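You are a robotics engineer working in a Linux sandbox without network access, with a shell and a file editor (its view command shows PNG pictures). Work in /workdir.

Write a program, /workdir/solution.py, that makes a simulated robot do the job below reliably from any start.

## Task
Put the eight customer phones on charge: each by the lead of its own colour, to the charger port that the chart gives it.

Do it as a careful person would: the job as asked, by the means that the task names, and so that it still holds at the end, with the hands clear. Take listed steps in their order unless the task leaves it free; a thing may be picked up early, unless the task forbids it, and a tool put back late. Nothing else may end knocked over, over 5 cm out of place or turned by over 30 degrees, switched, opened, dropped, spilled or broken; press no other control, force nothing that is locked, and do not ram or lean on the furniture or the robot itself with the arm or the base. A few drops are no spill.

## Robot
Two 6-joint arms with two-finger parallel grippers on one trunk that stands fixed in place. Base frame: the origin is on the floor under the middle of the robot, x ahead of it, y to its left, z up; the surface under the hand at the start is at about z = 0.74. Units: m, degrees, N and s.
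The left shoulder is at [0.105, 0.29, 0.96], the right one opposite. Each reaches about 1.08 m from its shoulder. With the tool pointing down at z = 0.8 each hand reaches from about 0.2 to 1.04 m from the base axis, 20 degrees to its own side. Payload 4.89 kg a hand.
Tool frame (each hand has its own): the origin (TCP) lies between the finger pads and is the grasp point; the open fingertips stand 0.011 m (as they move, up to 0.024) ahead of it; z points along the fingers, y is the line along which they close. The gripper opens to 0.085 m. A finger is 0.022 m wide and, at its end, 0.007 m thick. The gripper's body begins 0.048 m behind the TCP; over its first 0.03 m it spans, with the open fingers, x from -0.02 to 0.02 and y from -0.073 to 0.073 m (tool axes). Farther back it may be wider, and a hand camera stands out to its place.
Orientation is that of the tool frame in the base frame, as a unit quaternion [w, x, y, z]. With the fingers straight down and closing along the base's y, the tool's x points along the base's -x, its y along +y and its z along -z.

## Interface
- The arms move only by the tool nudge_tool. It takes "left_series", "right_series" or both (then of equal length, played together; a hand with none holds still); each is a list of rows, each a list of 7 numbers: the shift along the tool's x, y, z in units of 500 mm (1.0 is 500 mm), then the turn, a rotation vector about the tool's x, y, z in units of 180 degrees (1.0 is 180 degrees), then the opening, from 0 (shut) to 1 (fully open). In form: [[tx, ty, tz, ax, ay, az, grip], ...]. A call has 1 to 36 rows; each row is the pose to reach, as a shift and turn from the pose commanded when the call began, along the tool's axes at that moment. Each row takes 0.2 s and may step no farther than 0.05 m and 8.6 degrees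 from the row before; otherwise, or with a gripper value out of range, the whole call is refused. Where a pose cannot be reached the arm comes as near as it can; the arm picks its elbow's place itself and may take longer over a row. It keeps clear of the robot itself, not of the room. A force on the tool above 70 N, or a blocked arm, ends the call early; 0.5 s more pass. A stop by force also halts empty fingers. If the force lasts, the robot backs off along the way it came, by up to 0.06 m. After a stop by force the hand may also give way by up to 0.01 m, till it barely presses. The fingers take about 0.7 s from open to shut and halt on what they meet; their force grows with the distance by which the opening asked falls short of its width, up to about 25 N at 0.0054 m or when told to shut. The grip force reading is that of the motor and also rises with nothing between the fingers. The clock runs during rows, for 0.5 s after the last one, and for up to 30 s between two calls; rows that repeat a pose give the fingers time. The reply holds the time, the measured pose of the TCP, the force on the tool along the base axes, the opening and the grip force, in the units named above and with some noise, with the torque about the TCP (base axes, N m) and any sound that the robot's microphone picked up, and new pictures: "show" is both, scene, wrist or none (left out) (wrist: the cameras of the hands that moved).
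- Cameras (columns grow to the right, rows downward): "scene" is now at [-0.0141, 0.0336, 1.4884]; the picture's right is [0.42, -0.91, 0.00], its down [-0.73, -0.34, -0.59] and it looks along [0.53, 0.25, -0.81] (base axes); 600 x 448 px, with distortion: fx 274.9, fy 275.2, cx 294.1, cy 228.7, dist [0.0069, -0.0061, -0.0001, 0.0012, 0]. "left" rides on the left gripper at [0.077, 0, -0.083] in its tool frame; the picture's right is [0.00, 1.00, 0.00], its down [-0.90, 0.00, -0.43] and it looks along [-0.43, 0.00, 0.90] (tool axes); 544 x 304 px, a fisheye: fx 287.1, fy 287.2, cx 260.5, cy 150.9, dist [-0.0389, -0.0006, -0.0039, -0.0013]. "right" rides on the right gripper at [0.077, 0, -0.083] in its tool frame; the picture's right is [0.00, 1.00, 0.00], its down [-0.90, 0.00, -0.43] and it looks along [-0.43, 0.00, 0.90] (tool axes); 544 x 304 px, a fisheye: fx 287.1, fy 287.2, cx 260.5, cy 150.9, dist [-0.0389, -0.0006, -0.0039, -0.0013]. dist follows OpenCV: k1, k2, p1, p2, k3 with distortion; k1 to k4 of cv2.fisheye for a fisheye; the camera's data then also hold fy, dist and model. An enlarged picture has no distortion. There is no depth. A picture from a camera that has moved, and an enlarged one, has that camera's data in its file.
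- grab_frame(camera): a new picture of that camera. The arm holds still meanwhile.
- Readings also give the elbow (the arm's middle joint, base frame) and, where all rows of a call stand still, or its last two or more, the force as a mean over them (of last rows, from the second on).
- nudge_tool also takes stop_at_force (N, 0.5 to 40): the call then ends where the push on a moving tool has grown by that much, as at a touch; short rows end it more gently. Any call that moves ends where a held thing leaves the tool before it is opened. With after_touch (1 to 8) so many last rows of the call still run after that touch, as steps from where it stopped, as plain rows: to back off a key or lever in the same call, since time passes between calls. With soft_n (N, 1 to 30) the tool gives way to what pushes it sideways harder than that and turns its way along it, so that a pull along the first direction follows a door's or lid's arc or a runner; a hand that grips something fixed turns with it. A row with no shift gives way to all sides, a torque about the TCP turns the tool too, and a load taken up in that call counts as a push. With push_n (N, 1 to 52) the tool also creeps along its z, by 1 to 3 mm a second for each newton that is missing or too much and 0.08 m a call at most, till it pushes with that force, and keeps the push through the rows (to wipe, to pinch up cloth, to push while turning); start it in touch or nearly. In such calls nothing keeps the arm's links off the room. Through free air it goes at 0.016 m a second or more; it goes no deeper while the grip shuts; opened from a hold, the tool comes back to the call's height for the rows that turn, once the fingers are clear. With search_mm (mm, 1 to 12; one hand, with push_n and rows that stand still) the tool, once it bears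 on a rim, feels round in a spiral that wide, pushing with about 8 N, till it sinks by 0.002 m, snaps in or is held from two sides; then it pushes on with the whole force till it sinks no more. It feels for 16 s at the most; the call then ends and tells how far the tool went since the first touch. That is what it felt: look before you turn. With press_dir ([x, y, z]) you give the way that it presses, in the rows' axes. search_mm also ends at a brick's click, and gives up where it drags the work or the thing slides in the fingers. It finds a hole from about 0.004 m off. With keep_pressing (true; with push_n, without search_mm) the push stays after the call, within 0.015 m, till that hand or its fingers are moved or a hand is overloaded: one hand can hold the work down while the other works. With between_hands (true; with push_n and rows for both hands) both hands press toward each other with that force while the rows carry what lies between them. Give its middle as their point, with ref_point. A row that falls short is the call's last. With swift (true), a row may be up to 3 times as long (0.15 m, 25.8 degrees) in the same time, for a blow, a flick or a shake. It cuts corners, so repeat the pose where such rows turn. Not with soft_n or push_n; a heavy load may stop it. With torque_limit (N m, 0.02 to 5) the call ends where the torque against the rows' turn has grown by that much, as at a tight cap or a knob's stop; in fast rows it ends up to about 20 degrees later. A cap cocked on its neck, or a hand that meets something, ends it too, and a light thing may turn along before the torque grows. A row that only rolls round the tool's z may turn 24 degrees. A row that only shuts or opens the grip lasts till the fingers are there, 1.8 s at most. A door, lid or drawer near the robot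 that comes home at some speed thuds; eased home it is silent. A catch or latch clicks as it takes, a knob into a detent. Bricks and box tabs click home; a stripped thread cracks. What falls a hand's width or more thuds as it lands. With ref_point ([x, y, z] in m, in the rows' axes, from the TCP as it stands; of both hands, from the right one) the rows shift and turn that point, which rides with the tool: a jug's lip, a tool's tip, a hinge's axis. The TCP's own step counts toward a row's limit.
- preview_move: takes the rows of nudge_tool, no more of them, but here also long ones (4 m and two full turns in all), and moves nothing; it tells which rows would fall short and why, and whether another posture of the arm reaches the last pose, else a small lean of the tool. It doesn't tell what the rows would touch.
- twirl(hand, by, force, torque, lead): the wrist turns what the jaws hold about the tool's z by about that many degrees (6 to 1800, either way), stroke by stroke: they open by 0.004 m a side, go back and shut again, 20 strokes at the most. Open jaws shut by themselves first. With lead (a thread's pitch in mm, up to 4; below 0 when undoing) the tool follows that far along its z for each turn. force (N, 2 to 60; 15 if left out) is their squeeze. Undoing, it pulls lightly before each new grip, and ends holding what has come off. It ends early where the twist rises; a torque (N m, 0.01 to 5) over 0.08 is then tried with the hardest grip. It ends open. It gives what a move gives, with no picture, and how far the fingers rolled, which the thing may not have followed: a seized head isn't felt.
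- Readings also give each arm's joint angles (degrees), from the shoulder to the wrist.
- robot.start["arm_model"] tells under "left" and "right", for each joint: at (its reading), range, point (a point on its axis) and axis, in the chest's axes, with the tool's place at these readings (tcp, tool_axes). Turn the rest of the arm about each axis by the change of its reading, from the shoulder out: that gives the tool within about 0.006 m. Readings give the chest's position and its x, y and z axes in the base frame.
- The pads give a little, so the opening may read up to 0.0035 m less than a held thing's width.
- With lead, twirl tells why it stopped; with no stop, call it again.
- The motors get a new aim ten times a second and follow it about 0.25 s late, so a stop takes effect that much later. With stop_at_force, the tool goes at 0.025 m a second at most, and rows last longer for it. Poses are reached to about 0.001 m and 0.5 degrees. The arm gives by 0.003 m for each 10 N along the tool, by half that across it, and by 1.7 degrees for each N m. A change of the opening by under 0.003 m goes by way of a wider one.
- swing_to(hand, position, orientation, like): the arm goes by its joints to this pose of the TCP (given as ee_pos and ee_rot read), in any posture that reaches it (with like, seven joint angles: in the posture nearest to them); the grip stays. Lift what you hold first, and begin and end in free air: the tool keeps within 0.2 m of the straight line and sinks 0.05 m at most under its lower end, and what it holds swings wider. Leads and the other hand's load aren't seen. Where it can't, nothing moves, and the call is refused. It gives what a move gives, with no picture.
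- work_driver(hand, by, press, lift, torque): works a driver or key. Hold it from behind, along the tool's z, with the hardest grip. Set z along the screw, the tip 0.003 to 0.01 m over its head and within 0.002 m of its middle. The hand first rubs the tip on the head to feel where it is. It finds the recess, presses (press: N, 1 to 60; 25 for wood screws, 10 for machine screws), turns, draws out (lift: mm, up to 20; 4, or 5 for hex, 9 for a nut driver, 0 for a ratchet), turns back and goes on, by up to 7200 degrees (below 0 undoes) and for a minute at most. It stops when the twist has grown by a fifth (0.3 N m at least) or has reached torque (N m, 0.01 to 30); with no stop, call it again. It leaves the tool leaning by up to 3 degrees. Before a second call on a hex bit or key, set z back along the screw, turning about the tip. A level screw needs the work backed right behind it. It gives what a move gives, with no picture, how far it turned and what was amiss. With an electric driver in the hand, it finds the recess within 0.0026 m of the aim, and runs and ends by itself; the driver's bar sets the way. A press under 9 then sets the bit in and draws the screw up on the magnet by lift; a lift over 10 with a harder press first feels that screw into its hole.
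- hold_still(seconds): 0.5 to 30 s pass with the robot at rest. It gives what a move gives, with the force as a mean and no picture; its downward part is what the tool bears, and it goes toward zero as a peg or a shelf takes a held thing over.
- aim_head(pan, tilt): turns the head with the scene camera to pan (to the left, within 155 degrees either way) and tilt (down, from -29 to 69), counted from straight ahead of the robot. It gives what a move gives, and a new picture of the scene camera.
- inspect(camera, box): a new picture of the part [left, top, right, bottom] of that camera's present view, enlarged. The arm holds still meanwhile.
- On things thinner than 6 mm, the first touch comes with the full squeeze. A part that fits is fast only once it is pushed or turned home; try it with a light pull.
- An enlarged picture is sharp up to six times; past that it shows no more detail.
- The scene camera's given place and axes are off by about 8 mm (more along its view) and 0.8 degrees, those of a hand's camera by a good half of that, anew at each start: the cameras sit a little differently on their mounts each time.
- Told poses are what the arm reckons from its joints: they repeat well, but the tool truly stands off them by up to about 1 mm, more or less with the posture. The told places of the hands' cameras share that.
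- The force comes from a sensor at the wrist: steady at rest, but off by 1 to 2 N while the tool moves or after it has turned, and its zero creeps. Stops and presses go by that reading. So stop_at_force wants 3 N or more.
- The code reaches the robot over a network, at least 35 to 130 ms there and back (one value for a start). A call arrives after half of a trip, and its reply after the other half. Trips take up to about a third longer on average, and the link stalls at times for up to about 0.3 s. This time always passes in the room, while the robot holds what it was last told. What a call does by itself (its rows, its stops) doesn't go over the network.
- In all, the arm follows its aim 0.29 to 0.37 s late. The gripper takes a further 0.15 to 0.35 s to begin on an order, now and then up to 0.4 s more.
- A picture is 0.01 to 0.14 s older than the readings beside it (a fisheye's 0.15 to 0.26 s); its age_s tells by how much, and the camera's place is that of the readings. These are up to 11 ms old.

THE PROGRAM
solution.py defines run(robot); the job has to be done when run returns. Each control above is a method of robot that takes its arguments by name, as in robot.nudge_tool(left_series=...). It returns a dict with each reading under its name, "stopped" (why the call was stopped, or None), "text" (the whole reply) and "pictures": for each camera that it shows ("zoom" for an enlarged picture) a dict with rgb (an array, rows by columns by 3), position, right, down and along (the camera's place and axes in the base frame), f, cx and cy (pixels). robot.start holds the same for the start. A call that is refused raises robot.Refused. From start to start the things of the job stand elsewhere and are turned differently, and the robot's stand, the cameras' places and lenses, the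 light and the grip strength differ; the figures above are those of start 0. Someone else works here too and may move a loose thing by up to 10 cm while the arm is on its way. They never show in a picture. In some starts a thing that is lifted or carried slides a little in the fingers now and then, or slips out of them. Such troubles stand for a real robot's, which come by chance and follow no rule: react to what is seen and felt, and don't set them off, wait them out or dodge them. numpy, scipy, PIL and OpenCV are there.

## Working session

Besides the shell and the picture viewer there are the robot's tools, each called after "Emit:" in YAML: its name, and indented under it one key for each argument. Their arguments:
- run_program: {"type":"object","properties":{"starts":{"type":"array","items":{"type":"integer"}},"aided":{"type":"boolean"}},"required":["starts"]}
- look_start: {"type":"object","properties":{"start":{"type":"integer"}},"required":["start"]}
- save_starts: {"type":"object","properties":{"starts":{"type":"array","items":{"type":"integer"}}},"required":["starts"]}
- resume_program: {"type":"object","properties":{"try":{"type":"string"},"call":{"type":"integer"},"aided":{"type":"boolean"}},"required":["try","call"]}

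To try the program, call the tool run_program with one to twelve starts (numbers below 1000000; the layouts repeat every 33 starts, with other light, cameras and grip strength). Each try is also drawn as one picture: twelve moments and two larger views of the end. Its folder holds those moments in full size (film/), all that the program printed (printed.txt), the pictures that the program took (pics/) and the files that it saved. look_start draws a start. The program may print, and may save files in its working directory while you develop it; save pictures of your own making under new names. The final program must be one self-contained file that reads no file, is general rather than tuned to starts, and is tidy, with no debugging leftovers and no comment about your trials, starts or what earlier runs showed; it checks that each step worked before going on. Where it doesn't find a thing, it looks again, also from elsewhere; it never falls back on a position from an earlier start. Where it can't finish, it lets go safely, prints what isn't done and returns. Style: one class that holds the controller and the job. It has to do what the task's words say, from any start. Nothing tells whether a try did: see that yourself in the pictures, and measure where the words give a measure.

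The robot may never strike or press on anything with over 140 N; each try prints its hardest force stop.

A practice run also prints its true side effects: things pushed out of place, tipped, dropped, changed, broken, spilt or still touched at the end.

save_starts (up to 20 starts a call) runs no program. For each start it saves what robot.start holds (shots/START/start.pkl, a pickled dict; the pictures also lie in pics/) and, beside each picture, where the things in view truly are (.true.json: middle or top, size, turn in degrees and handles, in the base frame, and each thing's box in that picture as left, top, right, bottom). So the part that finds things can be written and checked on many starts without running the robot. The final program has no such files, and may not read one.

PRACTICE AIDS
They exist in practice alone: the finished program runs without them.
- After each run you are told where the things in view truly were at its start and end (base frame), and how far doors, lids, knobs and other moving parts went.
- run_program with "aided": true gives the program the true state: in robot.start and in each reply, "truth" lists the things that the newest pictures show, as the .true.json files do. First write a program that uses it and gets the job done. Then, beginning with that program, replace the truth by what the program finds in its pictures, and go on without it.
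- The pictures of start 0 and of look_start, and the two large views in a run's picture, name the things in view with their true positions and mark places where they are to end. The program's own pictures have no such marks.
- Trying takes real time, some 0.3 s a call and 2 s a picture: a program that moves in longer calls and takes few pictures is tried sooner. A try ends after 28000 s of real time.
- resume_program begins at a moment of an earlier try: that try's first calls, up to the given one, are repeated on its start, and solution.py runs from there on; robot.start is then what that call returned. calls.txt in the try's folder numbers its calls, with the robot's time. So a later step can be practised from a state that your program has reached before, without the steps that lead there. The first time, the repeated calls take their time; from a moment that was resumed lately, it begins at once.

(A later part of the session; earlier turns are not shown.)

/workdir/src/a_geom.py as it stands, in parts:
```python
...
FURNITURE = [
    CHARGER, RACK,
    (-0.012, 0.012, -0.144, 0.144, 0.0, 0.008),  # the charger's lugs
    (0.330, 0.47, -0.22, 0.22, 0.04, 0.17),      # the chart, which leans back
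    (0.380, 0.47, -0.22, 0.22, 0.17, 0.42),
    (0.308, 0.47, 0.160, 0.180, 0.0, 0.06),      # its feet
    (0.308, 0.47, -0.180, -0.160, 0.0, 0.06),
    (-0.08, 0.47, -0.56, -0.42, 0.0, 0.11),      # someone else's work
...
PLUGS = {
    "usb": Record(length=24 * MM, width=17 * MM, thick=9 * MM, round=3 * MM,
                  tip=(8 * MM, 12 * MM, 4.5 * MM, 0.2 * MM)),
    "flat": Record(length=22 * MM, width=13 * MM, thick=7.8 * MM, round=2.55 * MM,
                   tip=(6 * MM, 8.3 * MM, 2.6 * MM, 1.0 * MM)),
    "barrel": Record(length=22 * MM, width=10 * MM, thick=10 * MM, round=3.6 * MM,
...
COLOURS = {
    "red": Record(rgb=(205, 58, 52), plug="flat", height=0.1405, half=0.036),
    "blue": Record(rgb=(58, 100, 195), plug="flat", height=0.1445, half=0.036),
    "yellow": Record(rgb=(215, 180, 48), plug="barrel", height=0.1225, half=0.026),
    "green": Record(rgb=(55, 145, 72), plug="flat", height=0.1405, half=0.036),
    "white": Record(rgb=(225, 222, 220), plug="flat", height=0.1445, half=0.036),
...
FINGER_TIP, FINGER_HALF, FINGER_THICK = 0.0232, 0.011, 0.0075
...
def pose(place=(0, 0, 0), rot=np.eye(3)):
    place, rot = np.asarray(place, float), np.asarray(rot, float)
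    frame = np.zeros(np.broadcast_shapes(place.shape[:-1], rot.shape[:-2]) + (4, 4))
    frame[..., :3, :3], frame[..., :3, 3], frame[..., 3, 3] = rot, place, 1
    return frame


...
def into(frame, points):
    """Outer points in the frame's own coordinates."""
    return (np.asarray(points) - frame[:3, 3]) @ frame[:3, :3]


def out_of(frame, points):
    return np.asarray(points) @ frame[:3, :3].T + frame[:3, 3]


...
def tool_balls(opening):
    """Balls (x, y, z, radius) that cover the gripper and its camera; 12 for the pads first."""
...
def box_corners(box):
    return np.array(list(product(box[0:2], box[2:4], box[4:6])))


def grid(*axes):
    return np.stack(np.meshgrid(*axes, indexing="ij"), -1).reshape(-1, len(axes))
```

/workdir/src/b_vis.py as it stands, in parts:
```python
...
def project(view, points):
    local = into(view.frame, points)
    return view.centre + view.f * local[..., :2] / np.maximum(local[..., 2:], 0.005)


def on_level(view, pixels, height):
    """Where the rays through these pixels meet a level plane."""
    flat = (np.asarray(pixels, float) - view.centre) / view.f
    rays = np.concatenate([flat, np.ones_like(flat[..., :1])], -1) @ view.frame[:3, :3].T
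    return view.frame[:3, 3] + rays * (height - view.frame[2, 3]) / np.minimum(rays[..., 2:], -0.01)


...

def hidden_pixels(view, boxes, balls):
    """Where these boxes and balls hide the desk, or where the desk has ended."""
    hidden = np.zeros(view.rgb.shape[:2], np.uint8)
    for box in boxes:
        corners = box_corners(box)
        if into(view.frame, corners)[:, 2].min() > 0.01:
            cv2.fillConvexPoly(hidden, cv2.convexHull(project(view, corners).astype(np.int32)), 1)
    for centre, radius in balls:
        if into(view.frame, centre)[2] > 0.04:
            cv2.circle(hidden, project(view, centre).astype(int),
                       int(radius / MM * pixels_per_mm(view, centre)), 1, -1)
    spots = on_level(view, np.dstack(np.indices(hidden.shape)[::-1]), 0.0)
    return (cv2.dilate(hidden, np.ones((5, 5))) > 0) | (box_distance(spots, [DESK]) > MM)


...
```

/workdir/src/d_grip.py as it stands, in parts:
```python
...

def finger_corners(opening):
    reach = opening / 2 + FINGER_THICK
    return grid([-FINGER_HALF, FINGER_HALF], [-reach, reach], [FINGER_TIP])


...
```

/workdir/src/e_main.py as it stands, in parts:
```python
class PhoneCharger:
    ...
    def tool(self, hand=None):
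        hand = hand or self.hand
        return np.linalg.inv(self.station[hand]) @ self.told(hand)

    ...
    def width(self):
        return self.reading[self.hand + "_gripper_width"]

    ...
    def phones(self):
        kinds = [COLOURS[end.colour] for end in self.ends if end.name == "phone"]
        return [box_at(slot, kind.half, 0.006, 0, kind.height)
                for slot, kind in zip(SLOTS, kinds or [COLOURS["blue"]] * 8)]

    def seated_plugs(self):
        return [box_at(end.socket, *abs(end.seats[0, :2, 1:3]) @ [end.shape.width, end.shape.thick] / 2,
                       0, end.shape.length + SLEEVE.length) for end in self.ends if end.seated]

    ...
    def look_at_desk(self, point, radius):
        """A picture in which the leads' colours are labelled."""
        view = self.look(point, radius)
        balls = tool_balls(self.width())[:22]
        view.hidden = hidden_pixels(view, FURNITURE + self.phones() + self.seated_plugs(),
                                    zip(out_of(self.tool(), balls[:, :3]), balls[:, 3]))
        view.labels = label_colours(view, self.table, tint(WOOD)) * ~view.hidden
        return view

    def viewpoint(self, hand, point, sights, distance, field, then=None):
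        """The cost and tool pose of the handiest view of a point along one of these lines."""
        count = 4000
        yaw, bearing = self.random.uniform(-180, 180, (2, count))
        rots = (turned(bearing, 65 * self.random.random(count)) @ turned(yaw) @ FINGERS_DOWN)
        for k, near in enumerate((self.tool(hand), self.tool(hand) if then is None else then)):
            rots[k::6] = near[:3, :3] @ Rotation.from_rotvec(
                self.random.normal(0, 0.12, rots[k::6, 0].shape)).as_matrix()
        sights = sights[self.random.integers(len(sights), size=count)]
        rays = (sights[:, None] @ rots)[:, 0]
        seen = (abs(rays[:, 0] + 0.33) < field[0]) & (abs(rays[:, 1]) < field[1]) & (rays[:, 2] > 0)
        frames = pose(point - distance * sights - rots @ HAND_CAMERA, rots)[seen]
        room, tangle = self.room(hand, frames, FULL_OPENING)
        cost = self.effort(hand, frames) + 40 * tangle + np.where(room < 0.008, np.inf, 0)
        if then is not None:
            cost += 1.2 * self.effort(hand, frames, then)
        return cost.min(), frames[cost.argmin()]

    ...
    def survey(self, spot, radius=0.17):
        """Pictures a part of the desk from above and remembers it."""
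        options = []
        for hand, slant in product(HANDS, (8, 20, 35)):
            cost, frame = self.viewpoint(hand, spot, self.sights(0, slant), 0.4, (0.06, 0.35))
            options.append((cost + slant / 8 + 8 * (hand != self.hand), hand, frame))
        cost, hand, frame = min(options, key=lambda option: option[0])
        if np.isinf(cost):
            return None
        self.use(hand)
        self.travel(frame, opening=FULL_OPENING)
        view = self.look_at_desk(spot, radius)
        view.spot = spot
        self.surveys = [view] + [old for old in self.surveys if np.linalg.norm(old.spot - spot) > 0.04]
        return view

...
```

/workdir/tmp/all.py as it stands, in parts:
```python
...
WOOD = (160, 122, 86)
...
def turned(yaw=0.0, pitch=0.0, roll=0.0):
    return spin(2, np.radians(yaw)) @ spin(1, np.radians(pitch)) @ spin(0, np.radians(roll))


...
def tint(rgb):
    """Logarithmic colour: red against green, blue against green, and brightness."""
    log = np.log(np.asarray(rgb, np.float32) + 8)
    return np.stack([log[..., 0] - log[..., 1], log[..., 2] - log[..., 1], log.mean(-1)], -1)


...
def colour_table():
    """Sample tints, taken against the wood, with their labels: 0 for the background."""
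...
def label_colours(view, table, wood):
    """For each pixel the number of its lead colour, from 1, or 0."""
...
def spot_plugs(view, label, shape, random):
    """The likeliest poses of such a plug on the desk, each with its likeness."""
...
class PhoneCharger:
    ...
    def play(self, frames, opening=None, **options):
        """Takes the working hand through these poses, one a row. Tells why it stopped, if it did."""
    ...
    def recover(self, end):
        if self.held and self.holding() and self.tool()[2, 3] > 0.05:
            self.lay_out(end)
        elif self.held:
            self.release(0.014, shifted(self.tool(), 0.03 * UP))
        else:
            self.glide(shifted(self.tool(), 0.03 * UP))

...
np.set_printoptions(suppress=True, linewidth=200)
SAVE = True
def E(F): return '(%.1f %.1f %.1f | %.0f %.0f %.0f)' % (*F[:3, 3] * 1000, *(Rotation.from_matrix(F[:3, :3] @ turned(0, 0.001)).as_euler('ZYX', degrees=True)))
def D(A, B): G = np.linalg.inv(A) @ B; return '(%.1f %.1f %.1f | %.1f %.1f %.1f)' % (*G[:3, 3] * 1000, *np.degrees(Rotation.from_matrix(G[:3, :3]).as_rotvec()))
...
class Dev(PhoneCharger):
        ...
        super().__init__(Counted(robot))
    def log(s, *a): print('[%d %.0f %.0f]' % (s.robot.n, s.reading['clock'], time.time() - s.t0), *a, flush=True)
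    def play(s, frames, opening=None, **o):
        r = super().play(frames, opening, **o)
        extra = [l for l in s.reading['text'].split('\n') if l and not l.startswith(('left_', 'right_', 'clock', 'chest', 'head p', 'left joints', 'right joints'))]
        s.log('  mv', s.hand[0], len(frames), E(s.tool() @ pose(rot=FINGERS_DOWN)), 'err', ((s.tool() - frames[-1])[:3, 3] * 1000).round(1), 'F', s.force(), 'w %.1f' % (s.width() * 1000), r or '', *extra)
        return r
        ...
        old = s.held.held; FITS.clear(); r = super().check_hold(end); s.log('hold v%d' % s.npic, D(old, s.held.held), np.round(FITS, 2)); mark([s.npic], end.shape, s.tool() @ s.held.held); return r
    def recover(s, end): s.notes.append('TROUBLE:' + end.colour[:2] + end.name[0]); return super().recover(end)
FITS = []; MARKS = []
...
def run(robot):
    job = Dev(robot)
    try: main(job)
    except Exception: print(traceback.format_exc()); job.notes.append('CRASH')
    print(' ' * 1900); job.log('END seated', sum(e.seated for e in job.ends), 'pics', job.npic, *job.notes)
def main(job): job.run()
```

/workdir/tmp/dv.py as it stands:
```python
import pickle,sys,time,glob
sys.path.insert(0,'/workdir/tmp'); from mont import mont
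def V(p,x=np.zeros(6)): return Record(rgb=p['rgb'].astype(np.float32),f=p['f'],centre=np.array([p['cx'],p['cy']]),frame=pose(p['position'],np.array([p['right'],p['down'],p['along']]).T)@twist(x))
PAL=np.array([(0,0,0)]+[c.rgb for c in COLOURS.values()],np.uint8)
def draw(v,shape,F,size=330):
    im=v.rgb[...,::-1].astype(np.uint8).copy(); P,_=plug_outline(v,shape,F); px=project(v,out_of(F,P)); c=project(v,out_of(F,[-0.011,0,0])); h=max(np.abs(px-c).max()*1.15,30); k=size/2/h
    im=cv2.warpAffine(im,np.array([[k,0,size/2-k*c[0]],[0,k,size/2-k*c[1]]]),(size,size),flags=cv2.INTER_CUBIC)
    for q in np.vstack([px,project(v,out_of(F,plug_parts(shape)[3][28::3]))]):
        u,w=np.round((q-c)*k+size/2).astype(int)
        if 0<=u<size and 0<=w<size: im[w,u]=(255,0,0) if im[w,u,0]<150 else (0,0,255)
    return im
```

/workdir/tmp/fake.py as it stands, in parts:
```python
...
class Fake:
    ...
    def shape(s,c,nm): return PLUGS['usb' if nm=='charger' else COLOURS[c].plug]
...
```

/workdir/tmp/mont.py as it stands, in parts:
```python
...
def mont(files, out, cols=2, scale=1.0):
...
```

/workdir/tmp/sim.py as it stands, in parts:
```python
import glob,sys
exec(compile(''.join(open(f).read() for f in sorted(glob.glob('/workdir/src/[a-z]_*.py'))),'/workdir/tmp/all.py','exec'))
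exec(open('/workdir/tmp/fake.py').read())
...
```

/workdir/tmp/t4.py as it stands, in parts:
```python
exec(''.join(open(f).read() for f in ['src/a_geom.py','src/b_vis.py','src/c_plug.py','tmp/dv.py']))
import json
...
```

Emit:
run_program:
  starts: [0,1,5,8]

```text
start 0: the program ran to its end; ended at 32 s after 24 calls; force stops 0; side effects: none; picture: runs/008_start0/film.png
truly, at the start (base frame, m): red lead middle [0.725, 0.514, 0.743]; red charger plug middle [0.746, 0.415, 0.745], turned 23.0 degrees; red phone plug middle [0.781, 0.431, 0.744], turned 79.0 degrees; blue lead middle [0.771, 0.449, 0.745]; blue charger plug middle [0.736, 0.356, 0.744], turned -10.0 degrees; blue phone plug middle [0.774, 0.35, 0.744], turned 58.0 degrees; yellow lead middle [0.659, 0.485, 0.743]; yellow charger plug middle [0.588, 0.413, 0.744], turned -34.0 degrees; yellow phone plug middle [0.619, 0.39, 0.745], turned -33.0 degrees; green lead middle [0.327, 0.477, 0.742]; green charger plug middle [0.364, 0.383, 0.744], turned 33.0 degrees; green phone plug middle [0.396, 0.404, 0.744], turned 126.0 degrees; white lead middle [0.385, -0.08, 0.742]; white charger plug middle [0.36, 0.018, 0.744], turned 3.0 degrees; white phone plug middle [0.398, 0.02, 0.744], turned 85.0 degrees; orange lead middle [0.51, -0.064, 0.742]
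truly, at the end (base frame, m): red lead middle [0.725, 0.514, 0.743]; red charger plug middle [0.746, 0.415, 0.745], turned 23.0 degrees; red phone plug middle [0.781, 0.431, 0.744], turned 79.0 degrees; blue lead middle [0.771, 0.449, 0.745]; blue charger plug middle [0.736, 0.356, 0.744], turned -10.0 degrees; blue phone plug middle [0.774, 0.35, 0.744], turned 58.0 degrees; yellow lead middle [0.659, 0.485, 0.743]; yellow charger plug middle [0.588, 0.413, 0.744], turned -34.0 degrees; yellow phone plug middle [0.619, 0.39, 0.745], turned -33.0 degrees; green lead middle [0.327, 0.477, 0.742]; green charger plug middle [0.364, 0.383, 0.744], turned 33.0 degrees; green phone plug middle [0.396, 0.404, 0.744], turned 126.0 degrees; white lead middle [0.385, -0.08, 0.742]; white charger plug middle [0.36, 0.018, 0.744], turned 3.0 degrees; white phone plug middle [0.398, 0.02, 0.744], turned 85.0 degrees; orange lead middle [0.51, -0.064, 0.742]
ble', 't0')}, lenses={k: dict(l, rgb=0 * l['rgb']) for k, l in s.lenses.items()}, surveys=[Record(**dict(vars(v), rgb=np.zeros(v.rgb.shape, np.uint8))) for v in s.surveys]))))
                                                                         ~~~~~~~~~~~~^^^^^^^^^^^^^^^^^^^^^^^^^^^^^^^^^^^^^^^^^^^^^^^^^^^^^^^^^^^^^^^^^^^^^^^^^^^^^^^^^^^^^^^^^^^^^^^^^^^^^^^^^^^^^^^^^^^^^^^^^^^^^^^^^^^^^^^^^^^^^^^^^^^^^^^^^^^^^^^^^^^^^^^^^^^^^^^^^^^^^^^^^^^^^^^^^^^^^^^^^^^^^^^^^^^^^^^^^^^^^^^^^^^^^^^^^^^^^^
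AttributeError: Can't get local object 'main.<locals>.play'

                                                                                                                                                                                                                                                                                                                                                                                                                                                                                                                                                                                                                                                                                                                                                                                                                                                                                                                                                                                                                                                                                                                                                                                                                                                                                                                                                                                                                                                                                                                                                                                                                                                                                                                                                                                                                                                                                                                                                                            
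[24 32 92] END seated 0 pics 12 CRASH

start 1: the program ran to its end; ended at 35 s after 24 calls; force stops 0; side effects: none; picture: runs/008_start1/film.png
truly, at the start (base frame, m): red lead middle [0.861, 0.414, 0.742]; blue lead middle [0.814, 0.544, 0.742]; blue charger plug middle [0.775, 0.45, 0.744], turned -12.0 degrees; blue phone plug middle [0.812, 0.443, 0.744], turned 141.0 degrees; yellow lead middle [0.66, 0.552, 0.742]; yellow charger plug middle [0.683, 0.453, 0.744], turned 24.0 degrees; yellow phone plug middle [0.718, 0.468, 0.745], turned -18.0 degrees; green lead middle [0.531, 0.452, 0.742]; green charger plug middle [0.554, 0.354, 0.744], turned 24.0 degrees; green phone plug middle [0.588, 0.369, 0.744], turned 117.0 degrees; white lead middle [0.522, 0.094, 0.742]; white charger plug middle [0.557, 0.188, 0.744], turned -31.0 degrees; white phone plug middle [0.589, 0.169, 0.744], turned 50.0 degrees; orange lead middle [0.658, -0.074, 0.742]; orange charger plug middle [0.64, 0.025, 0.744], turned -1.0 degrees; orange phone plug middle [0.678, 0.026, 0.745], turned -19.0 degrees
truly, at the end (base frame, m): red lead middle [0.861, 0.414, 0.742]; blue lead middle [0.814, 0.544, 0.742]; blue charger plug middle [0.775, 0.45, 0.744], turned -12.0 degrees; blue phone plug middle [0.812, 0.443, 0.744], turned 141.0 degrees; yellow lead middle [0.66, 0.552, 0.742]; yellow charger plug middle [0.683, 0.453, 0.744], turned 24.0 degrees; yellow phone plug middle [0.718, 0.468, 0.745], turned -18.0 degrees; green lead middle [0.531, 0.452, 0.742]; green charger plug middle [0.554, 0.354, 0.744], turned 24.0 degrees; green phone plug middle [0.588, 0.369, 0.744], turned 117.0 degrees; white lead middle [0.522, 0.094, 0.742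]; white charger plug middle [0.557, 0.188, 0.744], turned -31.0 degrees; white phone plug middle [0.589, 0.169, 0.744], turned 50.0 degrees; orange lead middle [0.658, -0.074, 0.742]; orange charger plug middle [0.64, 0.025, 0.744], turned -1.0 degrees; orange phone plug middle [0.678, 0.026, 0.745], turned -19.0 degrees
ble', 't0')}, lenses={k: dict(l, rgb=0 * l['rgb']) for k, l in s.lenses.items()}, surveys=[Record(**dict(vars(v), rgb=np.zeros(v.rgb.shape, np.uint8))) for v in s.surveys]))))
                                                                         ~~~~~~~~~~~~^^^^^^^^^^^^^^^^^^^^^^^^^^^^^^^^^^^^^^^^^^^^^^^^^^^^^^^^^^^^^^^^^^^^^^^^^^^^^^^^^^^^^^^^^^^^^^^^^^^^^^^^^^^^^^^^^^^^^^^^^^^^^^^^^^^^^^^^^^^^^^^^^^^^^^^^^^^^^^^^^^^^^^^^^^^^^^^^^^^^^^^^^^^^^^^^^^^^^^^^^^^^^^^^^^^^^^^^^^^^^^^^^^^^^^^^^^^^^^
AttributeError: Can't get local object 'main.<locals>.play'

                                                                                                                                                                                                                                                                                                                                                                                                                                                                                                                                                                                                                                                                                                                                                                                                                                                                                                                                                                                                                                                                                                                                                                                                                                                                                                                                                                                                                                                                                                                                                                           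                                                                                                                                                                                                                                                                                                                                                                                                 
[24 35 96] END seated 0 pics 12 CRASH

start 5: the program ran to its end; ended at 31 s after 24 calls; force stops 0; side effects: none; picture: runs/008_start5/film.png
truly, at the start (base frame, m): red lead middle [0.738, 0.623, 0.744]; red charger plug middle [0.748, 0.521, 0.744], turned 16.0 degrees; red phone plug middle [0.783, 0.535, 0.744], turned 22.0 degrees; blue lead middle [0.689, 0.626, 0.742]; blue charger plug middle [0.648, 0.534, 0.744], turned -14.0 degrees; blue phone plug middle [0.683, 0.525, 0.744], turned 66.0 degrees; yellow lead middle [0.591, 0.589, 0.742]; yellow charger plug middle [0.568, 0.491, 0.744], turned -2.0 degrees; yellow phone plug middle [0.606, 0.488, 0.745], turned -45.0 degrees; green lead middle [0.373, 0.573, 0.742]; green charger plug middle [0.397, 0.475, 0.744], turned 25.0 degrees; green phone plug middle [0.432, 0.491, 0.744], turned 118.0 degrees; white lead middle [0.483, 0.069, 0.742]; white charger plug middle [0.443, 0.162, 0.744], turned 12.0 degrees; white phone plug middle [0.48, 0.17, 0.744], turned 94.0 degrees; orange lead middle [0.585, -0.024, 0.742]
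truly, at the end (base frame, m): red lead middle [0.738, 0.623, 0.744]; red charger plug middle [0.748, 0.521, 0.744], turned 16.0 degrees; red phone plug middle [0.783, 0.535, 0.744], turned 22.0 degrees; blue lead middle [0.689, 0.626, 0.742]; blue charger plug middle [0.648, 0.534, 0.744], turned -14.0 degrees; blue phone plug middle [0.683, 0.525, 0.744], turned 66.0 degrees; yellow lead middle [0.591, 0.589, 0.742]; yellow charger plug middle [0.568, 0.491, 0.744], turned -2.0 degrees; yellow phone plug middle [0.606, 0.488, 0.745], turned -45.0 degrees; green lead middle [0.373, 0.573, 0.742]; green charger plug middle [0.397, 0.475, 0.744], turned 25.0 degrees; green phone plug middle [0.432, 0.491, 0.744], turned 118.0 degrees; white lead middle [0.483, 0.069, 0.742]; white charger plug middle [0.443, 0.162, 0.744], turned 12.0 degrees; white phone plug middle [0.48, 0.17, 0.744], turned 94.0 degrees; orange lead middle [0.585, -0.024, 0.742]
ble', 't0')}, lenses={k: dict(l, rgb=0 * l['rgb']) for k, l in s.lenses.items()}, surveys=[Record(**dict(vars(v), rgb=np.zeros(v.rgb.shape, np.uint8))) for v in s.surveys]))))
                                                                         ~~~~~~~~~~~~^^^^^^^^^^^^^^^^^^^^^^^^^^^^^^^^^^^^^^^^^^^^^^^^^^^^^^^^^^^^^^^^^^^^^^^^^^^^^^^^^^^^^^^^^^^^^^^^^^^^^^^^^^^^^^^^^^^^^^^^^^^^^^^^^^^^^^^^^^^^^^^^^^^^^^^^^^^^^^^^^^^^^^^^^^^^^^^^^^^^^^^^^^^^^^^^^^^^^^^^^^^^^^^^^^^^^^^^^^^^^^^^^^^^^^^^^^^^^^
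AttributeError: Can't get local object 'main.<locals>.play'

                                                                                                                                                                                                                                                                                                                                                                                                                                                                                                                                                                                                                                                                                                                                                                                                                                                                                                                                                                                                                                                                                                                                                                                                                                                                                                                                                                                                                                                                                                                                                                                                                                                                                                                                                                                                                                                                                                                                                                            
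[24 31 81] END seated 0 pics 12 CRASH

start 8: the program ran to its end; ended at 33 s after 24 calls; force stops 0; side effects: none; picture: runs/008_start8/film.png
truly, at the start (base frame, m): red lead middle [0.897, 0.594, 0.742]; red charger plug middle [0.895, 0.493, 0.744], turned 9.0 degrees; red phone plug middle [0.932, 0.499, 0.744], turned 101.0 degrees; blue lead middle [0.837, 0.484, 0.742]; blue phone plug middle [0.9, 0.408, 0.744], turned 127.0 degrees; yellow lead middle [0.758, 0.61, 0.742]; yellow charger plug middle [0.702, 0.526, 0.744], turned -23.0 degrees; yellow phone plug middle [0.736, 0.51, 0.745], turned -65.0 degrees; green lead middle [0.574, 0.535, 0.742]; green charger plug middle [0.553, 0.436, 0.744], turned -1.0 degrees; green phone plug middle [0.591, 0.436, 0.744], turned 92.0 degrees; white lead middle [0.572, 0.116, 0.742]; white charger plug middle [0.549, 0.214, 0.744], turned 3.0 degrees; white phone plug middle [0.586, 0.216, 0.744], turned 85.0 degrees; orange lead middle [0.722, 0.018, 0.743]; orange charger plug middle [0.709, 0.117, 0.744], turned -2.0 degrees
truly, at the end (base frame, m): red lead middle [0.897, 0.594, 0.742]; red charger plug middle [0.895, 0.493, 0.744], turned 9.0 degrees; red phone plug middle [0.932, 0.499, 0.744], turned 101.0 degrees; blue lead middle [0.837, 0.484, 0.742]; blue phone plug middle [0.9, 0.408, 0.744], turned 127.0 degrees; yellow lead middle [0.758, 0.61, 0.742]; yellow charger plug middle [0.702, 0.526, 0.744], turned -23.0 degrees; yellow phone plug middle [0.736, 0.51, 0.745], turned -65.0 degrees; green lead middle [0.574, 0.535, 0.742]; green charger plug middle [0.553, 0.436, 0.744], turned -1.0 degrees; green phone plug middle [0.591, 0.436, 0.744], turned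 92.0 degrees; white lead middle [0.572, 0.116, 0.742]; white charger plug middle [0.549, 0.214, 0.744], turned 3.0 degrees; white phone plug middle [0.586, 0.216, 0.744], turned 85.0 degrees; orange lead middle [0.722, 0.018, 0.743]; orange charger plug middle [0.709, 0.117, 0.744], turned -2.0 degrees
ble', 't0')}, lenses={k: dict(l, rgb=0 * l['rgb']) for k, l in s.lenses.items()}, surveys=[Record(**dict(vars(v), rgb=np.zeros(v.rgb.shape, np.uint8))) for v in s.surveys]))))
                                                                         ~~~~~~~~~~~~^^^^^^^^^^^^^^^^^^^^^^^^^^^^^^^^^^^^^^^^^^^^^^^^^^^^^^^^^^^^^^^^^^^^^^^^^^^^^^^^^^^^^^^^^^^^^^^^^^^^^^^^^^^^^^^^^^^^^^^^^^^^^^^^^^^^^^^^^^^^^^^^^^^^^^^^^^^^^^^^^^^^^^^^^^^^^^^^^^^^^^^^^^^^^^^^^^^^^^^^^^^^^^^^^^^^^^^^^^^^^^^^^^^^^^^^^^^^^^
AttributeError: Can't get local object 'main.<locals>.play'

                                                                                                                                                                                                                                                                                                                                                                                                                                                                                                                                                                                                                                                                                                                                                                                                                                                                                                                                                                                                                                                                                                                                                                                                                                                                                                                                                                                                                                                                                                                                                                                              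                                                                                                                                                                                                                                                                                                                                                                              
[24 33 91] END seated 0 pics 12 CRASH
```

```bash
cd /workdir; python - <<'E'
s=open('src/z_dev.py').read()
s=s.replace("*a, flush=True)","*a, flush=True, file=open('log.txt', 'a') if SAVE else None)").replace("print(' ' * 1900); job.log('END seated', sum(e.seated for e in job.ends), 'pics', job.npic, *job.notes)","m = ('END seated', sum(e.seated for e in job.ends), 'pics', job.npic, 'real %.0f' % (time.time() - job.t0), *job.notes); job.log(*m); SAVE and print(*m)").replace("print(traceback.format_exc())","job.log(traceback.format_exc())")
s=s.replace("        r = super().play(frames, opening, **o)","        if s.reading['clock'] > LIMIT: raise TimeoutError\n        r = super().play(frames, opening, **o)").replace("SAVE = True","SAVE = True; LIMIT = 1e9")
s=s.replace("def recover(s, end): ","def recover(s, end): s.log('TROUBLE', traceback.format_exc().split('\\n')[-2]); ")
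open('src/z_dev.py','w').write(s)
E
cat > tmp/env.py <<'E'
import glob,sys,pickle,zlib,time
exec(compile(''.join(open(f).read() for f in sorted(glob.glob('/workdir/src/[a-y]_*.py'))),'/workdir/tmp/all.py','exec'))
exec(open('/workdir/tmp/dv.py').read())
np.set_printoptions(suppress=True,linewidth=200)
def LV(d,n):
    v=Record(**pickle.loads(zlib.decompress(open(glob.glob(f'/workdir/runs/{d}/v{n:03d}.pkz')[0],'rb').read()))); v.rgb=v.rgb.astype(np.float32); return v
def E(F): return '(%.1f %.1f %.1f | %.0f %.0f %.0f)' % (*F[:3, 3] * 1000, *(Rotation.from_matrix(F[:3, :3] @ turned(0, 0.001)).as_euler('ZYX', degrees=True)))
def BGR(v,t=''):
    im=v.rgb[...,::-1].astype(np.uint8).copy(); cv2.putText(im,str(t),(5,22),0,.8,(0,255,0),2); return im
E
grep -h 'colours\|calibrated\|, ., ., ., .\]' runs/008*/printed.txt; grep -h ' mv' runs/008*/printed.txt | awk -F'err' '{print $2}' | head -20; grep -h ' mv' runs/008*/printed.txt | grep -v 'w 8[45].. $'
cat > tmp/t5.py <<'E'
exec(open('tmp/env.py').read())
ims=[];T=colour_table()
for d,ns in (('008_start0',(11,10)),('008_start1',(11,9)),('008_start5',(12,10)),('008_start8',(11,8))):
    for n in ns:
        v=LV(d,n); l=PAL[label_colours(v,T,tint(WOOD))][...,::-1].copy(); l[v.hidden]=60; ims+=[BGR(v,d[9:]),l]
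mont(ims,'tmp/a.png',4,.75)
E
python tmp/t5.py
```

```text
[3 7 14] colours blue red green yellow orange pink white purple 0.11
[4 7 16] colours red blue yellow green white orange purple pink 0.08
[14 20 55]  adjust [8, 4, 4, 5, 6] 0.02 (527.9 204.8 740.4 | 0.0 0.0 0.3) (1.2 3.4 -2.9 | -0.5 0.1 -0.3)
[14 20 55] calibrated left (527.9 204.8 740.4 | 0.0 0.0 0.3) (1.2 3.4 -2.9 | -0.5 0.1 -0.3)
[3 8 15] colours blue red green yellow orange pink white purple 0.16
[4 8 17] colours red blue yellow green white orange purple pink 0.14
[14 21 54]  adjust [8, 4, 4, 4, 6] 0.04 (678.2 254.7 740.4 | 0.0 0.0 0.3) (4.7 4.9 3.0 | -0.1 0.0 0.0)
[14 21 54] calibrated left (678.2 254.7 740.4 | 0.0 0.0 0.3) (4.7 4.9 3.0 | -0.1 0.0 0.0)
[3 8 13] colours blue red green yellow orange pink white purple 0.23
[4 8 15] colours red blue yellow green white orange purple pink 0.12
[14 19 47]  adjust [8, 4, 4, 4, 6] 0.08 (528.1 304.7 740.5 | 0.0 0.0 0.1) (4.1 -0.4 -7.2 | 0.1 -0.0 -0.3)
[14 19 47] calibrated left (528.1 304.7 740.5 | 0.0 0.0 0.1) (4.1 -0.4 -7.2 | 0.1 -0.0 -0.3)
[3 8 15] colours blue red green yellow orange pink white purple 0.16
[4 8 17] colours red blue yellow green white orange purple pink 0.10
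[14 20 50]  adjust [8, 4, 4, 4, 6] 0.03 (677.3 304.8 740.5 | 0.0 0.0 -0.1) (-1.5 2.1 -2.2 | 0.1 0.1 0.1)
[14 20 50] calibrated left (677.3 304.8 740.5 | 0.0 0.0 -0.1) (-1.5 2.1 -2.2 | 0.1 0.1 0.1)
 [ 0.4  0.4 -0.2] F [-0.3  0.1  0.1] w 85.1 
 [-0.1 -0.1  0.2] F [-0.2 -0.2 -0.5] w 85.1 
 [ 0.  -0.2 -0.3] F [0.5 2.3 2.8] w 85.1 
 [-0.3 -0.4  0.6] F [ 0.5 -2.   1.6] w 85.1 
 [ 0.4 -0.4  0.4] F [ 0.3 -1.8 -2.6] w 85.1 
 [-0.   0.2 -0. ] F [ 0.3 -0.3 -4.3] w 85.1 
 [ 0.1 -0.3  0.3] F [-0.7  0.1 -4.2] w 85.1 
 [ 0.5 -0.3  0.7] F [-1.3  1.4 -4.5] w 85.1 
 [-0.3  0.5 -0.9] F [-0.6  1.2 -2.7] w 85.1 
 [ 1.  -0.   1.7] F [-0.7  1.3 -4.2] w 85.1 
 [-1.3 -0.1 -0.4] F [ 0.8  0.6 -0.6] w 85.1 
 [-0.4  0.2  0.7] F [0.6 1.8 0.2] w 85.1 
 [-1.   0.3 -0.1] F [ 0.1  0.7 -0.5] w 85.1 
 [ 0.2 -0.3  0.3] F [0.2 1.  0.2] w 85.1 
 [-0.1 -0.8 -0.2] F [-0.1 -0.1 -0.1] w 85.1 
 [0.1 0.  0.4] F [ 0.4 -0.2  0.3] w 85.1 
 [0.1 0.4 0.6] F [-1.   2.1 -0.8] w 85.1 
 [-0.   0.   0.3] F [ 0.1  0.8 -1.2] w 85.1 
 [-0.1  0.4  0.2] F [-0.8  1.6 -1.4] w 85.1 
 [-0.3  0.3  0.5] F [ 0.   1.9 -1.6] w 85.1 
```

View /workdir/tmp/a.png

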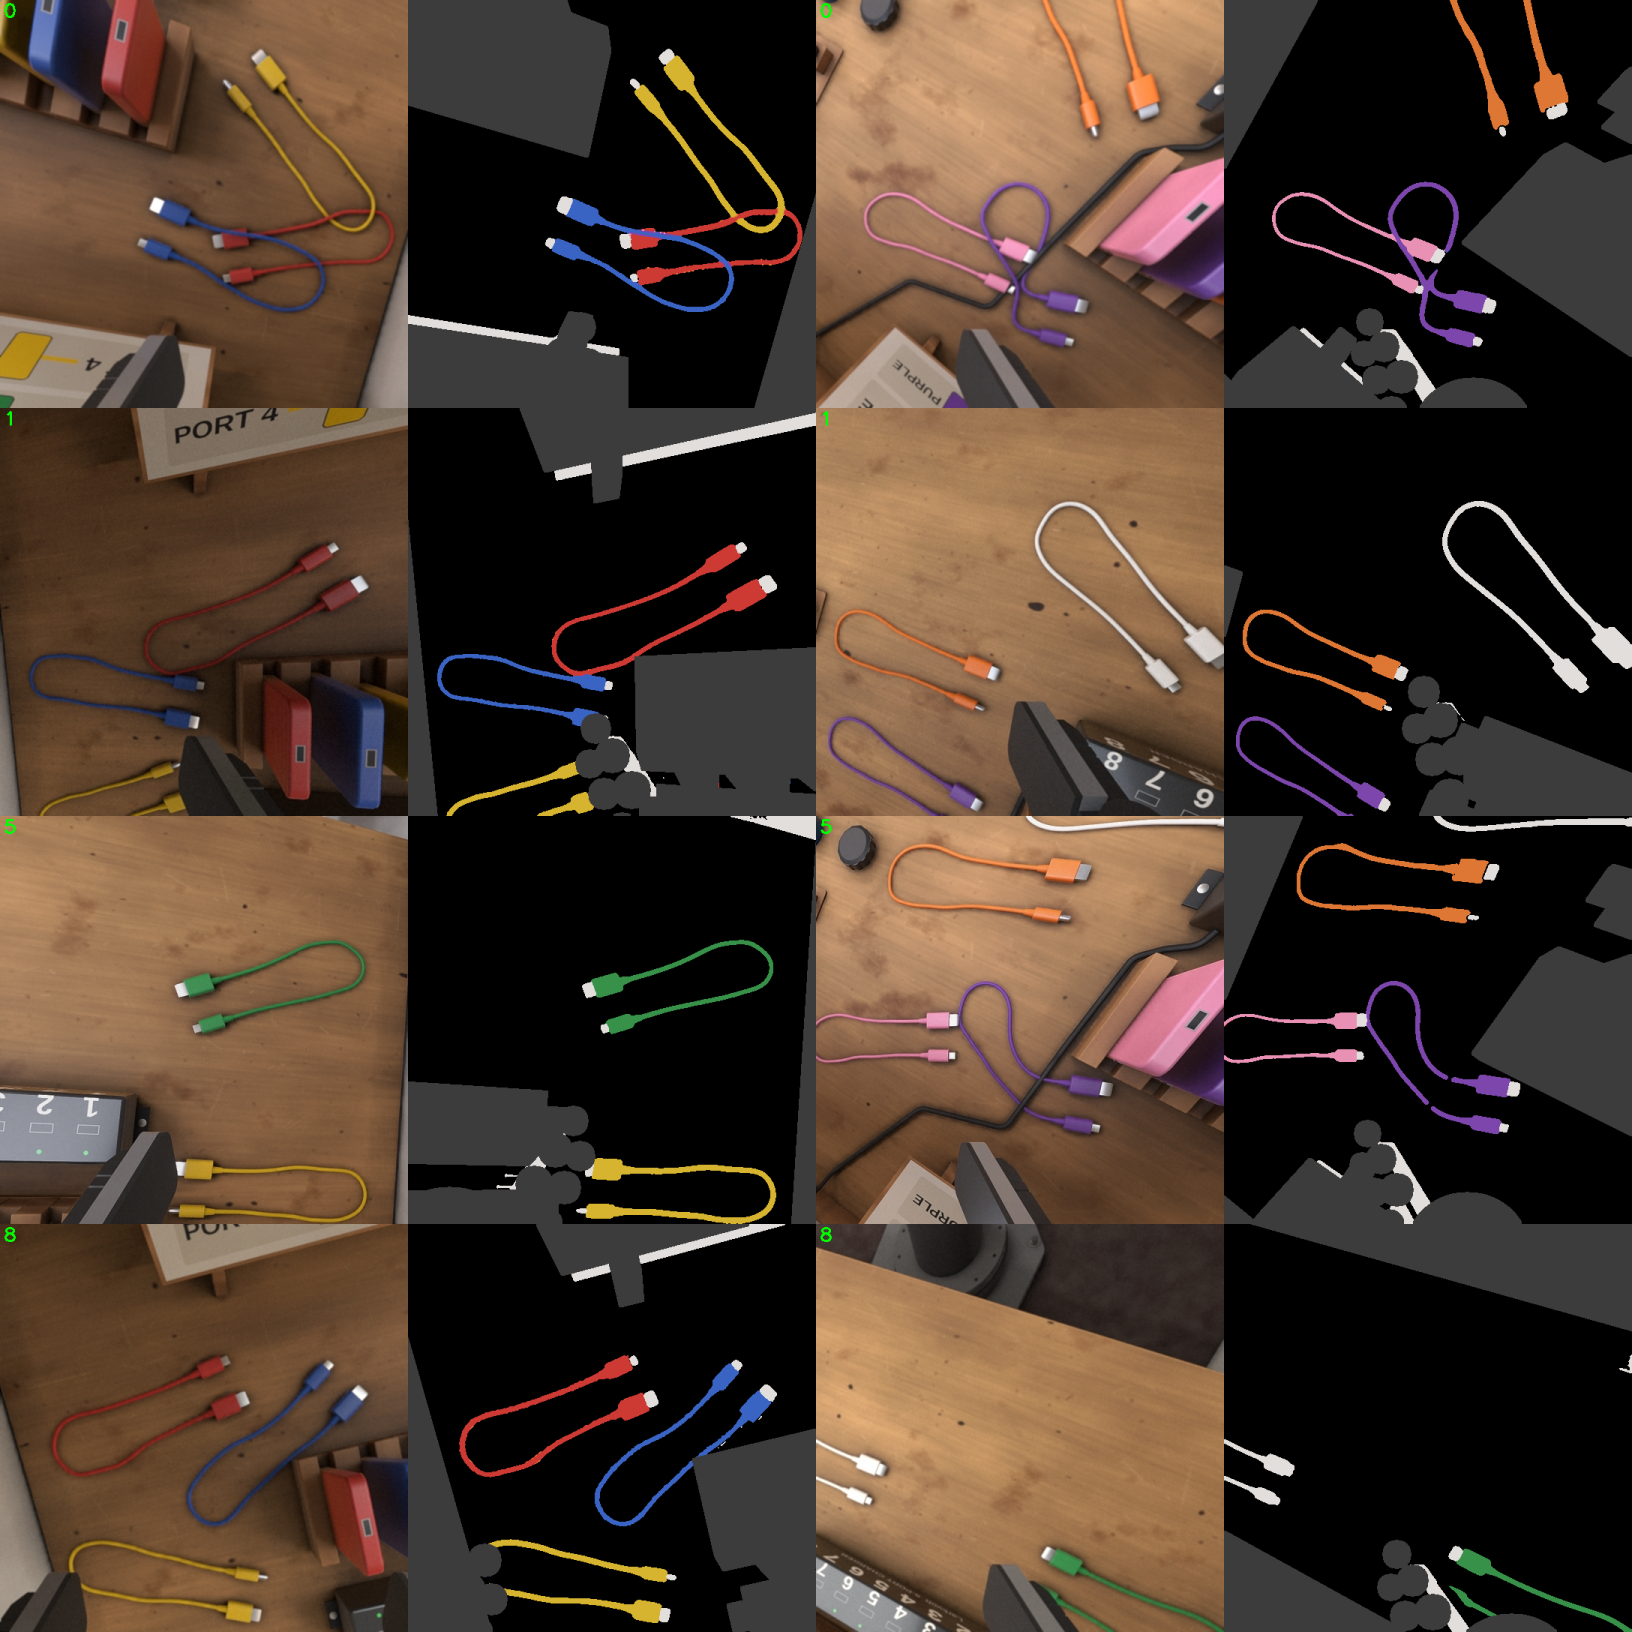

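```bash
cd /workdir; python - <<'E'
s=open('src/a_geom.py').read()
s=s.replace("(0.330, 0.47, -0.22, 0.22, 0.04, 0.17)","(0.316, 0.47, -0.22, 0.22, 0.04, 0.17)").replace("(0.380, 0.47,","(0.370, 0.47,").replace("(0.308, 0.47, 0.160","(0.305, 0.47, 0.160").replace("(0.308, 0.47, -0.180","(0.305, 0.47, -0.180")
open('src/a_geom.py','w').write(s)
s=open('src/b_vis.py').read()
a=s.index('def hidden_pixels'); b=s.index('    spots = on_level(view, np.dstack')
s=s[:a]+'''def hidden_pixels(view, solids):
    """Where these solids, given by their corners, hide the desk, or where the desk has ended."""
    hidden = np.zeros(view.rgb.shape[:2], np.uint8)
    for corners in solids:
        if into(view.frame, corners)[:, 2].max() > 0.02:
            cv2.fillConvexPoly(hidden, cv2.convexHull(project(view, corners).astype(np.int32)), 1)
'''+s[b:]
open('src/b_vis.py','w').write(s)
s=open('src/e_main.py').read()
a=s.index('        balls = tool_balls(self.width())[:22]'); b=s.index('        view.labels = label_colours')
s=s[:a]+'''        solids = [box_corners(box) for box in FURNITURE + self.phones() + self.seated_plugs()]
        solids += [out_of(self.tool(), grid([-0.012, 0.012], [side * self.width() / 2, side * (
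            self.width() / 2 + 0.009)], [-0.04, finger_reach(self.width())])) for side in (-1, 1)]
        view.hidden = hidden_pixels(view, solids)
'''+s[b:]
s=s.replace("(abs(rays[:, 0] + 0.33) < field[0])","(abs(rays[:, 0] + 0.3) < field[0])").replace("0.4, (0.06, 0.35))","0.4, (0.05, 0.2))")
open('src/e_main.py','w').write(s)
s=open('src/d_grip.py').read()
s=s.replace('''def finger_corners''','''def finger_reach(opening):
    """How far the fingertips stand ahead of the TCP; they swing on links."""
    return FINGER_TIP - 0.057 + np.sqrt(0.057 ** 2 - (opening / 2 - 0.007) ** 2)


def finger_corners''')
open('src/d_grip.py','w').write(s)
E
cat > tmp/t5.py <<'E'
exec(open('tmp/env.py').read())
Ls=pickle.load(open('tmp/layouts.pkl','rb')); rnd=np.random.default_rng(0)
for s,S in ((0,pose([.5279,.2048,.74],turned(.3))),(1,pose([.6782,.2547,.74],turned(.3))),(5,pose([.5281,.3047,.74],turned(.1))),(8,pose([.6773,.3048,.74],turned(-.1)))):
    for n in range(8,13):
        v=LV(f'008_start{s}',n)
        for lab,c in enumerate(COLOURS,1):
            tr={nm:into(S,Ls[s][1][f'{c} {nm} plug']['centre']) for nm in ('charger','phone') if f'{c} {nm} plug' in Ls[s][1]}
            if len(tr)<2: continue
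            o=[]
            for k in ('usb',COLOURS[c].plug):
                sh=Record(**vars(PLUGS[k]),pale=c=='white'); r=spot_plugs(v,lab,sh,rnd)
                o.append(' '.join('%.2f%s'%(q,([nm[0] for nm,p in tr.items() if np.linalg.norm(out_of(F,[-.012,0,0])-p)<.009]+['-'])[0])+('(%d,%d)'%tuple(Rotation.from_matrix(F[:3,:3]).as_euler('ZYX',degrees=True)[1:])) for q,F in r))
            if any(o): print(s,n,c,'| usb',o[0],'| ph',o[1])
E
python tmp/t5.py
```

```text
0 8 green | usb 0.94c(-2,-13) 0.47-(9,88) | ph 0.70c(-3,-23) 0.64-(0,75) 0.50-(17,90)
0 8 white | usb 0.97c(-3,-13) 0.69-(8,70) 0.59-(-5,88) | ph 0.68-(7,-13) 0.66-(-5,0) 0.60-(4,93)
0 9 white | usb 0.96c(8,-8) 0.75p(4,6) 0.53-(5,90) | ph 0.95p(8,-15) 0.56-(11,90) 0.56-(5,83)
0 10 white | usb 0.63-(10,115) 0.54-(-1,102) 0.45-(5,97) | ph 0.58-(-4,103) 0.61-(0,26) 0.47-(0,89)
0 11 red | usb 0.90p(6,72) 0.67c(-3,89) 0.63-(1,84) | ph 0.88p(11,-12) 0.74-(2,82) 0.68c(-14,6)
0 11 blue | usb 0.95c(6,-1) 0.91p(11,78) 0.47-(-15,85) | ph 0.96p(9,-1) 0.70c(10,-15) 0.51-(-6,81)
0 11 yellow | usb 0.94p(6,91) 0.92c(12,4) 0.64-(0,89) | ph 0.93p(8,20) 0.63-(-3,-1) 0.62-(5,-20)
0 11 white | usb 0.75-(-1,110) 0.47-(0,93) 0.45-(0,88) | ph 0.84-(1,110) 0.75-(2,69) 0.68-(-1,69)
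0 12 yellow | usb 0.89c(-7,-7) 0.67-(0,80) 0.51-(13,86) | ph 0.62-(0,-9) 0.48-(4,-3)
0 12 green | usb 0.96c(-7,6) 0.94p(-8,105) 0.51-(3,96) | ph 0.95p(-7,12) 0.66c(-9,17) 0.53-(10,96)
0 12 white | usb 0.78-(-16,91) 0.81-(1,123) 0.46-(-2,94) | ph 0.78-(-9,108) 0.68-(0,54) 0.47-(-1,95)
1 8 green | usb 0.96c(-5,-5) 0.70-(-2,103) 0.51-(12,84) | ph 0.77-(-2,103) 0.52-(9,85) 0.66c(-10,-19)
1 8 white | usb 0.93p(-6,92) 0.95c(-6,16) 0.64-(10,3) | ph 0.95p(-4,17) 0.67-(9,14) 0.64-(-8,-8)
1 9 white | usb 0.95c(-1,-6) 0.98p(7,69) 0.55-(-5,69) | ph 0.98p(2,-15) 0.60c(13,86) 0.59-(-2,93)
1 9 orange | usb 0.93c(-10,6) 0.93p(-8,84) 0.88p(1,85) | ph 0.95p(-9,16) 0.64c(-8,19) 0.94p(-2,23)
1 10 white | usb  | ph 0.53-(26,101)
1 10 orange | usb 0.64p(-1,109) | ph 0.59p(5,14) 0.51-(0,-18) 0.58-(1,-17)
1 11 blue | usb 0.89p(6,106) 0.60-(-8,75) 0.51-(6,99) | ph 0.92p(10,0) 0.59-(-6,70) 0.52-(7,99)
1 11 yellow | usb 0.79p(-4,85) 0.74c(-8,-5) 0.67-(0,112) | ph 0.80p(-13,11) 0.62-(0,21) 0.50-(10,2)
1 11 white | usb 0.81-(-1,109) 0.74-(5,70) 0.71-(0,70) | ph 0.82-(2,106) 0.81-(13,69) 0.71-(1,72)
1 12 blue | usb 0.98c(-7,-12) 0.51-(-5,97) | ph 0.70c(15,-14) 0.58-(-5,97) 0.54-(13,73)
1 12 yellow | usb 0.94p(7,88) 0.90c(9,-11) 0.68-(6,87) | ph 0.92p(5,-18) 0.60-(3,-4) 0.58-(3,-19)
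1 12 green | usb 0.97c(4,12) 0.94p(7,98) 0.50-(-7,103) | ph 0.97p(3,21) 0.72c(8,8) 0.51-(-11,102)
1 12 white | usb 0.47-(0,84) 0.45-(7,89) | ph 0.47-(0,92) 0.47-(0,85) 0.47-(0,106)
5 8 green | usb 0.67c(-13,101) | ph 0.72c(14,2)
5 8 white | usb 0.68-(-1,90) 0.60-(-5,89) 0.51-(4,109) | ph 0.76-(11,91) 0.60-(-4,89) 0.60-(-17,90)
5 9 white | usb 0.97c(5,22) 0.57p(-12,91) 0.51-(3,88) | ph 0.58-(10,88) 0.60p(-9,6) 0.63c(4,0)
5 10 white | usb 0.64-(6,108) 0.61-(-4,104) 0.52-(0,73) | ph 0.58-(4,14) 0.62-(18,80) 0.47-(3,86)
5 11 red | usb 0.90c(9,-15) 0.75p(-5,11) 0.59-(0,82) | ph 0.89p(12,-10) 0.67-(-2,98) 0.51-(6,80)
5 11 blue | usb 0.96c(-8,19) 0.91p(-11,105) 0.49-(11,93) | ph 0.96p(-5,22) 0.68c(-11,15) 0.50-(8,93)
5 11 yellow | usb 0.96c(8,-4) 0.93p(5,85) 0.65-(6,95) | ph 0.96p(4,13) 0.59-(0,3) 0.59-(13,-4)
5 11 white | usb 0.73-(0,110) 0.46-(4,88) 0.45-(-8,85) | ph 0.83-(0,110) 0.68-(-3,68) 0.65-(-1,68)
5 12 yellow | usb 0.94p(8,93) 0.88c(7,-5) 0.58-(8,91) | ph 0.91p(9,-18) 0.56-(4,0) 0.56-(7,-27)
5 12 green | usb 0.96c(-6,11) 0.93p(-11,106) 0.50-(13,98) | ph 0.95p(-9,13) 0.67c(-11,18) 0.51-(14,98)
5 12 white | usb 0.64-(-5,68) 0.45-(4,88) | ph 0.64-(-6,62) 0.47-(0,79) 0.64-(0,55)
8 8 green | usb 0.97c(-2,-14) 0.68-(-8,98) 0.52-(8,91) | ph 0.73p(-5,97) 0.65c(-10,66) 0.67-(0,85)
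8 8 white | usb 0.95c(-3,16) 0.94p(-11,104) 0.67-(4,90) | ph 0.95p(-6,14) 0.69-(16,6) 0.63c(-6,-6)
8 9 white | usb 0.97c(2,19) 0.77p(4,-3) 0.55-(-3,89) | ph 0.97p(-3,15) 0.63c(4,6) 0.56-(-8,89)
8 10 white | usb 0.44-(1,95) | ph 0.47-(0,86) 0.47-(-10,91) 0.46-(3,81)
8 11 red | usb 0.92c(9,-8) 0.91p(11,75) 0.54-(-4,96) | ph 0.92p(11,-11) 0.62-(-6,95) 0.49-(6,81)
8 11 yellow | usb 0.93p(7,86) 0.91c(11,-1) | ph 0.93p(9,24) 0.92p(3,15) 0.47-(1,15)
8 11 white | usb 0.66-(-2,112) 0.46-(3,91) 0.65-(0,66) | ph 0.73-(6,112) 0.77-(1,67) 0.69-(0,113)
8 12 yellow | usb 0.95p(-4,92) 0.91c(-8,-8) 0.65-(1,81) | ph 0.93p(-9,-22) 0.59-(1,-5) 0.56-(2,-12)
8 12 green | usb 0.96c(5,20) 0.94p(8,105) 0.50-(-8,91) | ph 0.96p(4,24) 0.70c(8,22) 0.51-(-10,92)
8 12 white | usb 0.46-(2,95) | ph 0.47-(-2,72) 0.47-(-13,71)
```

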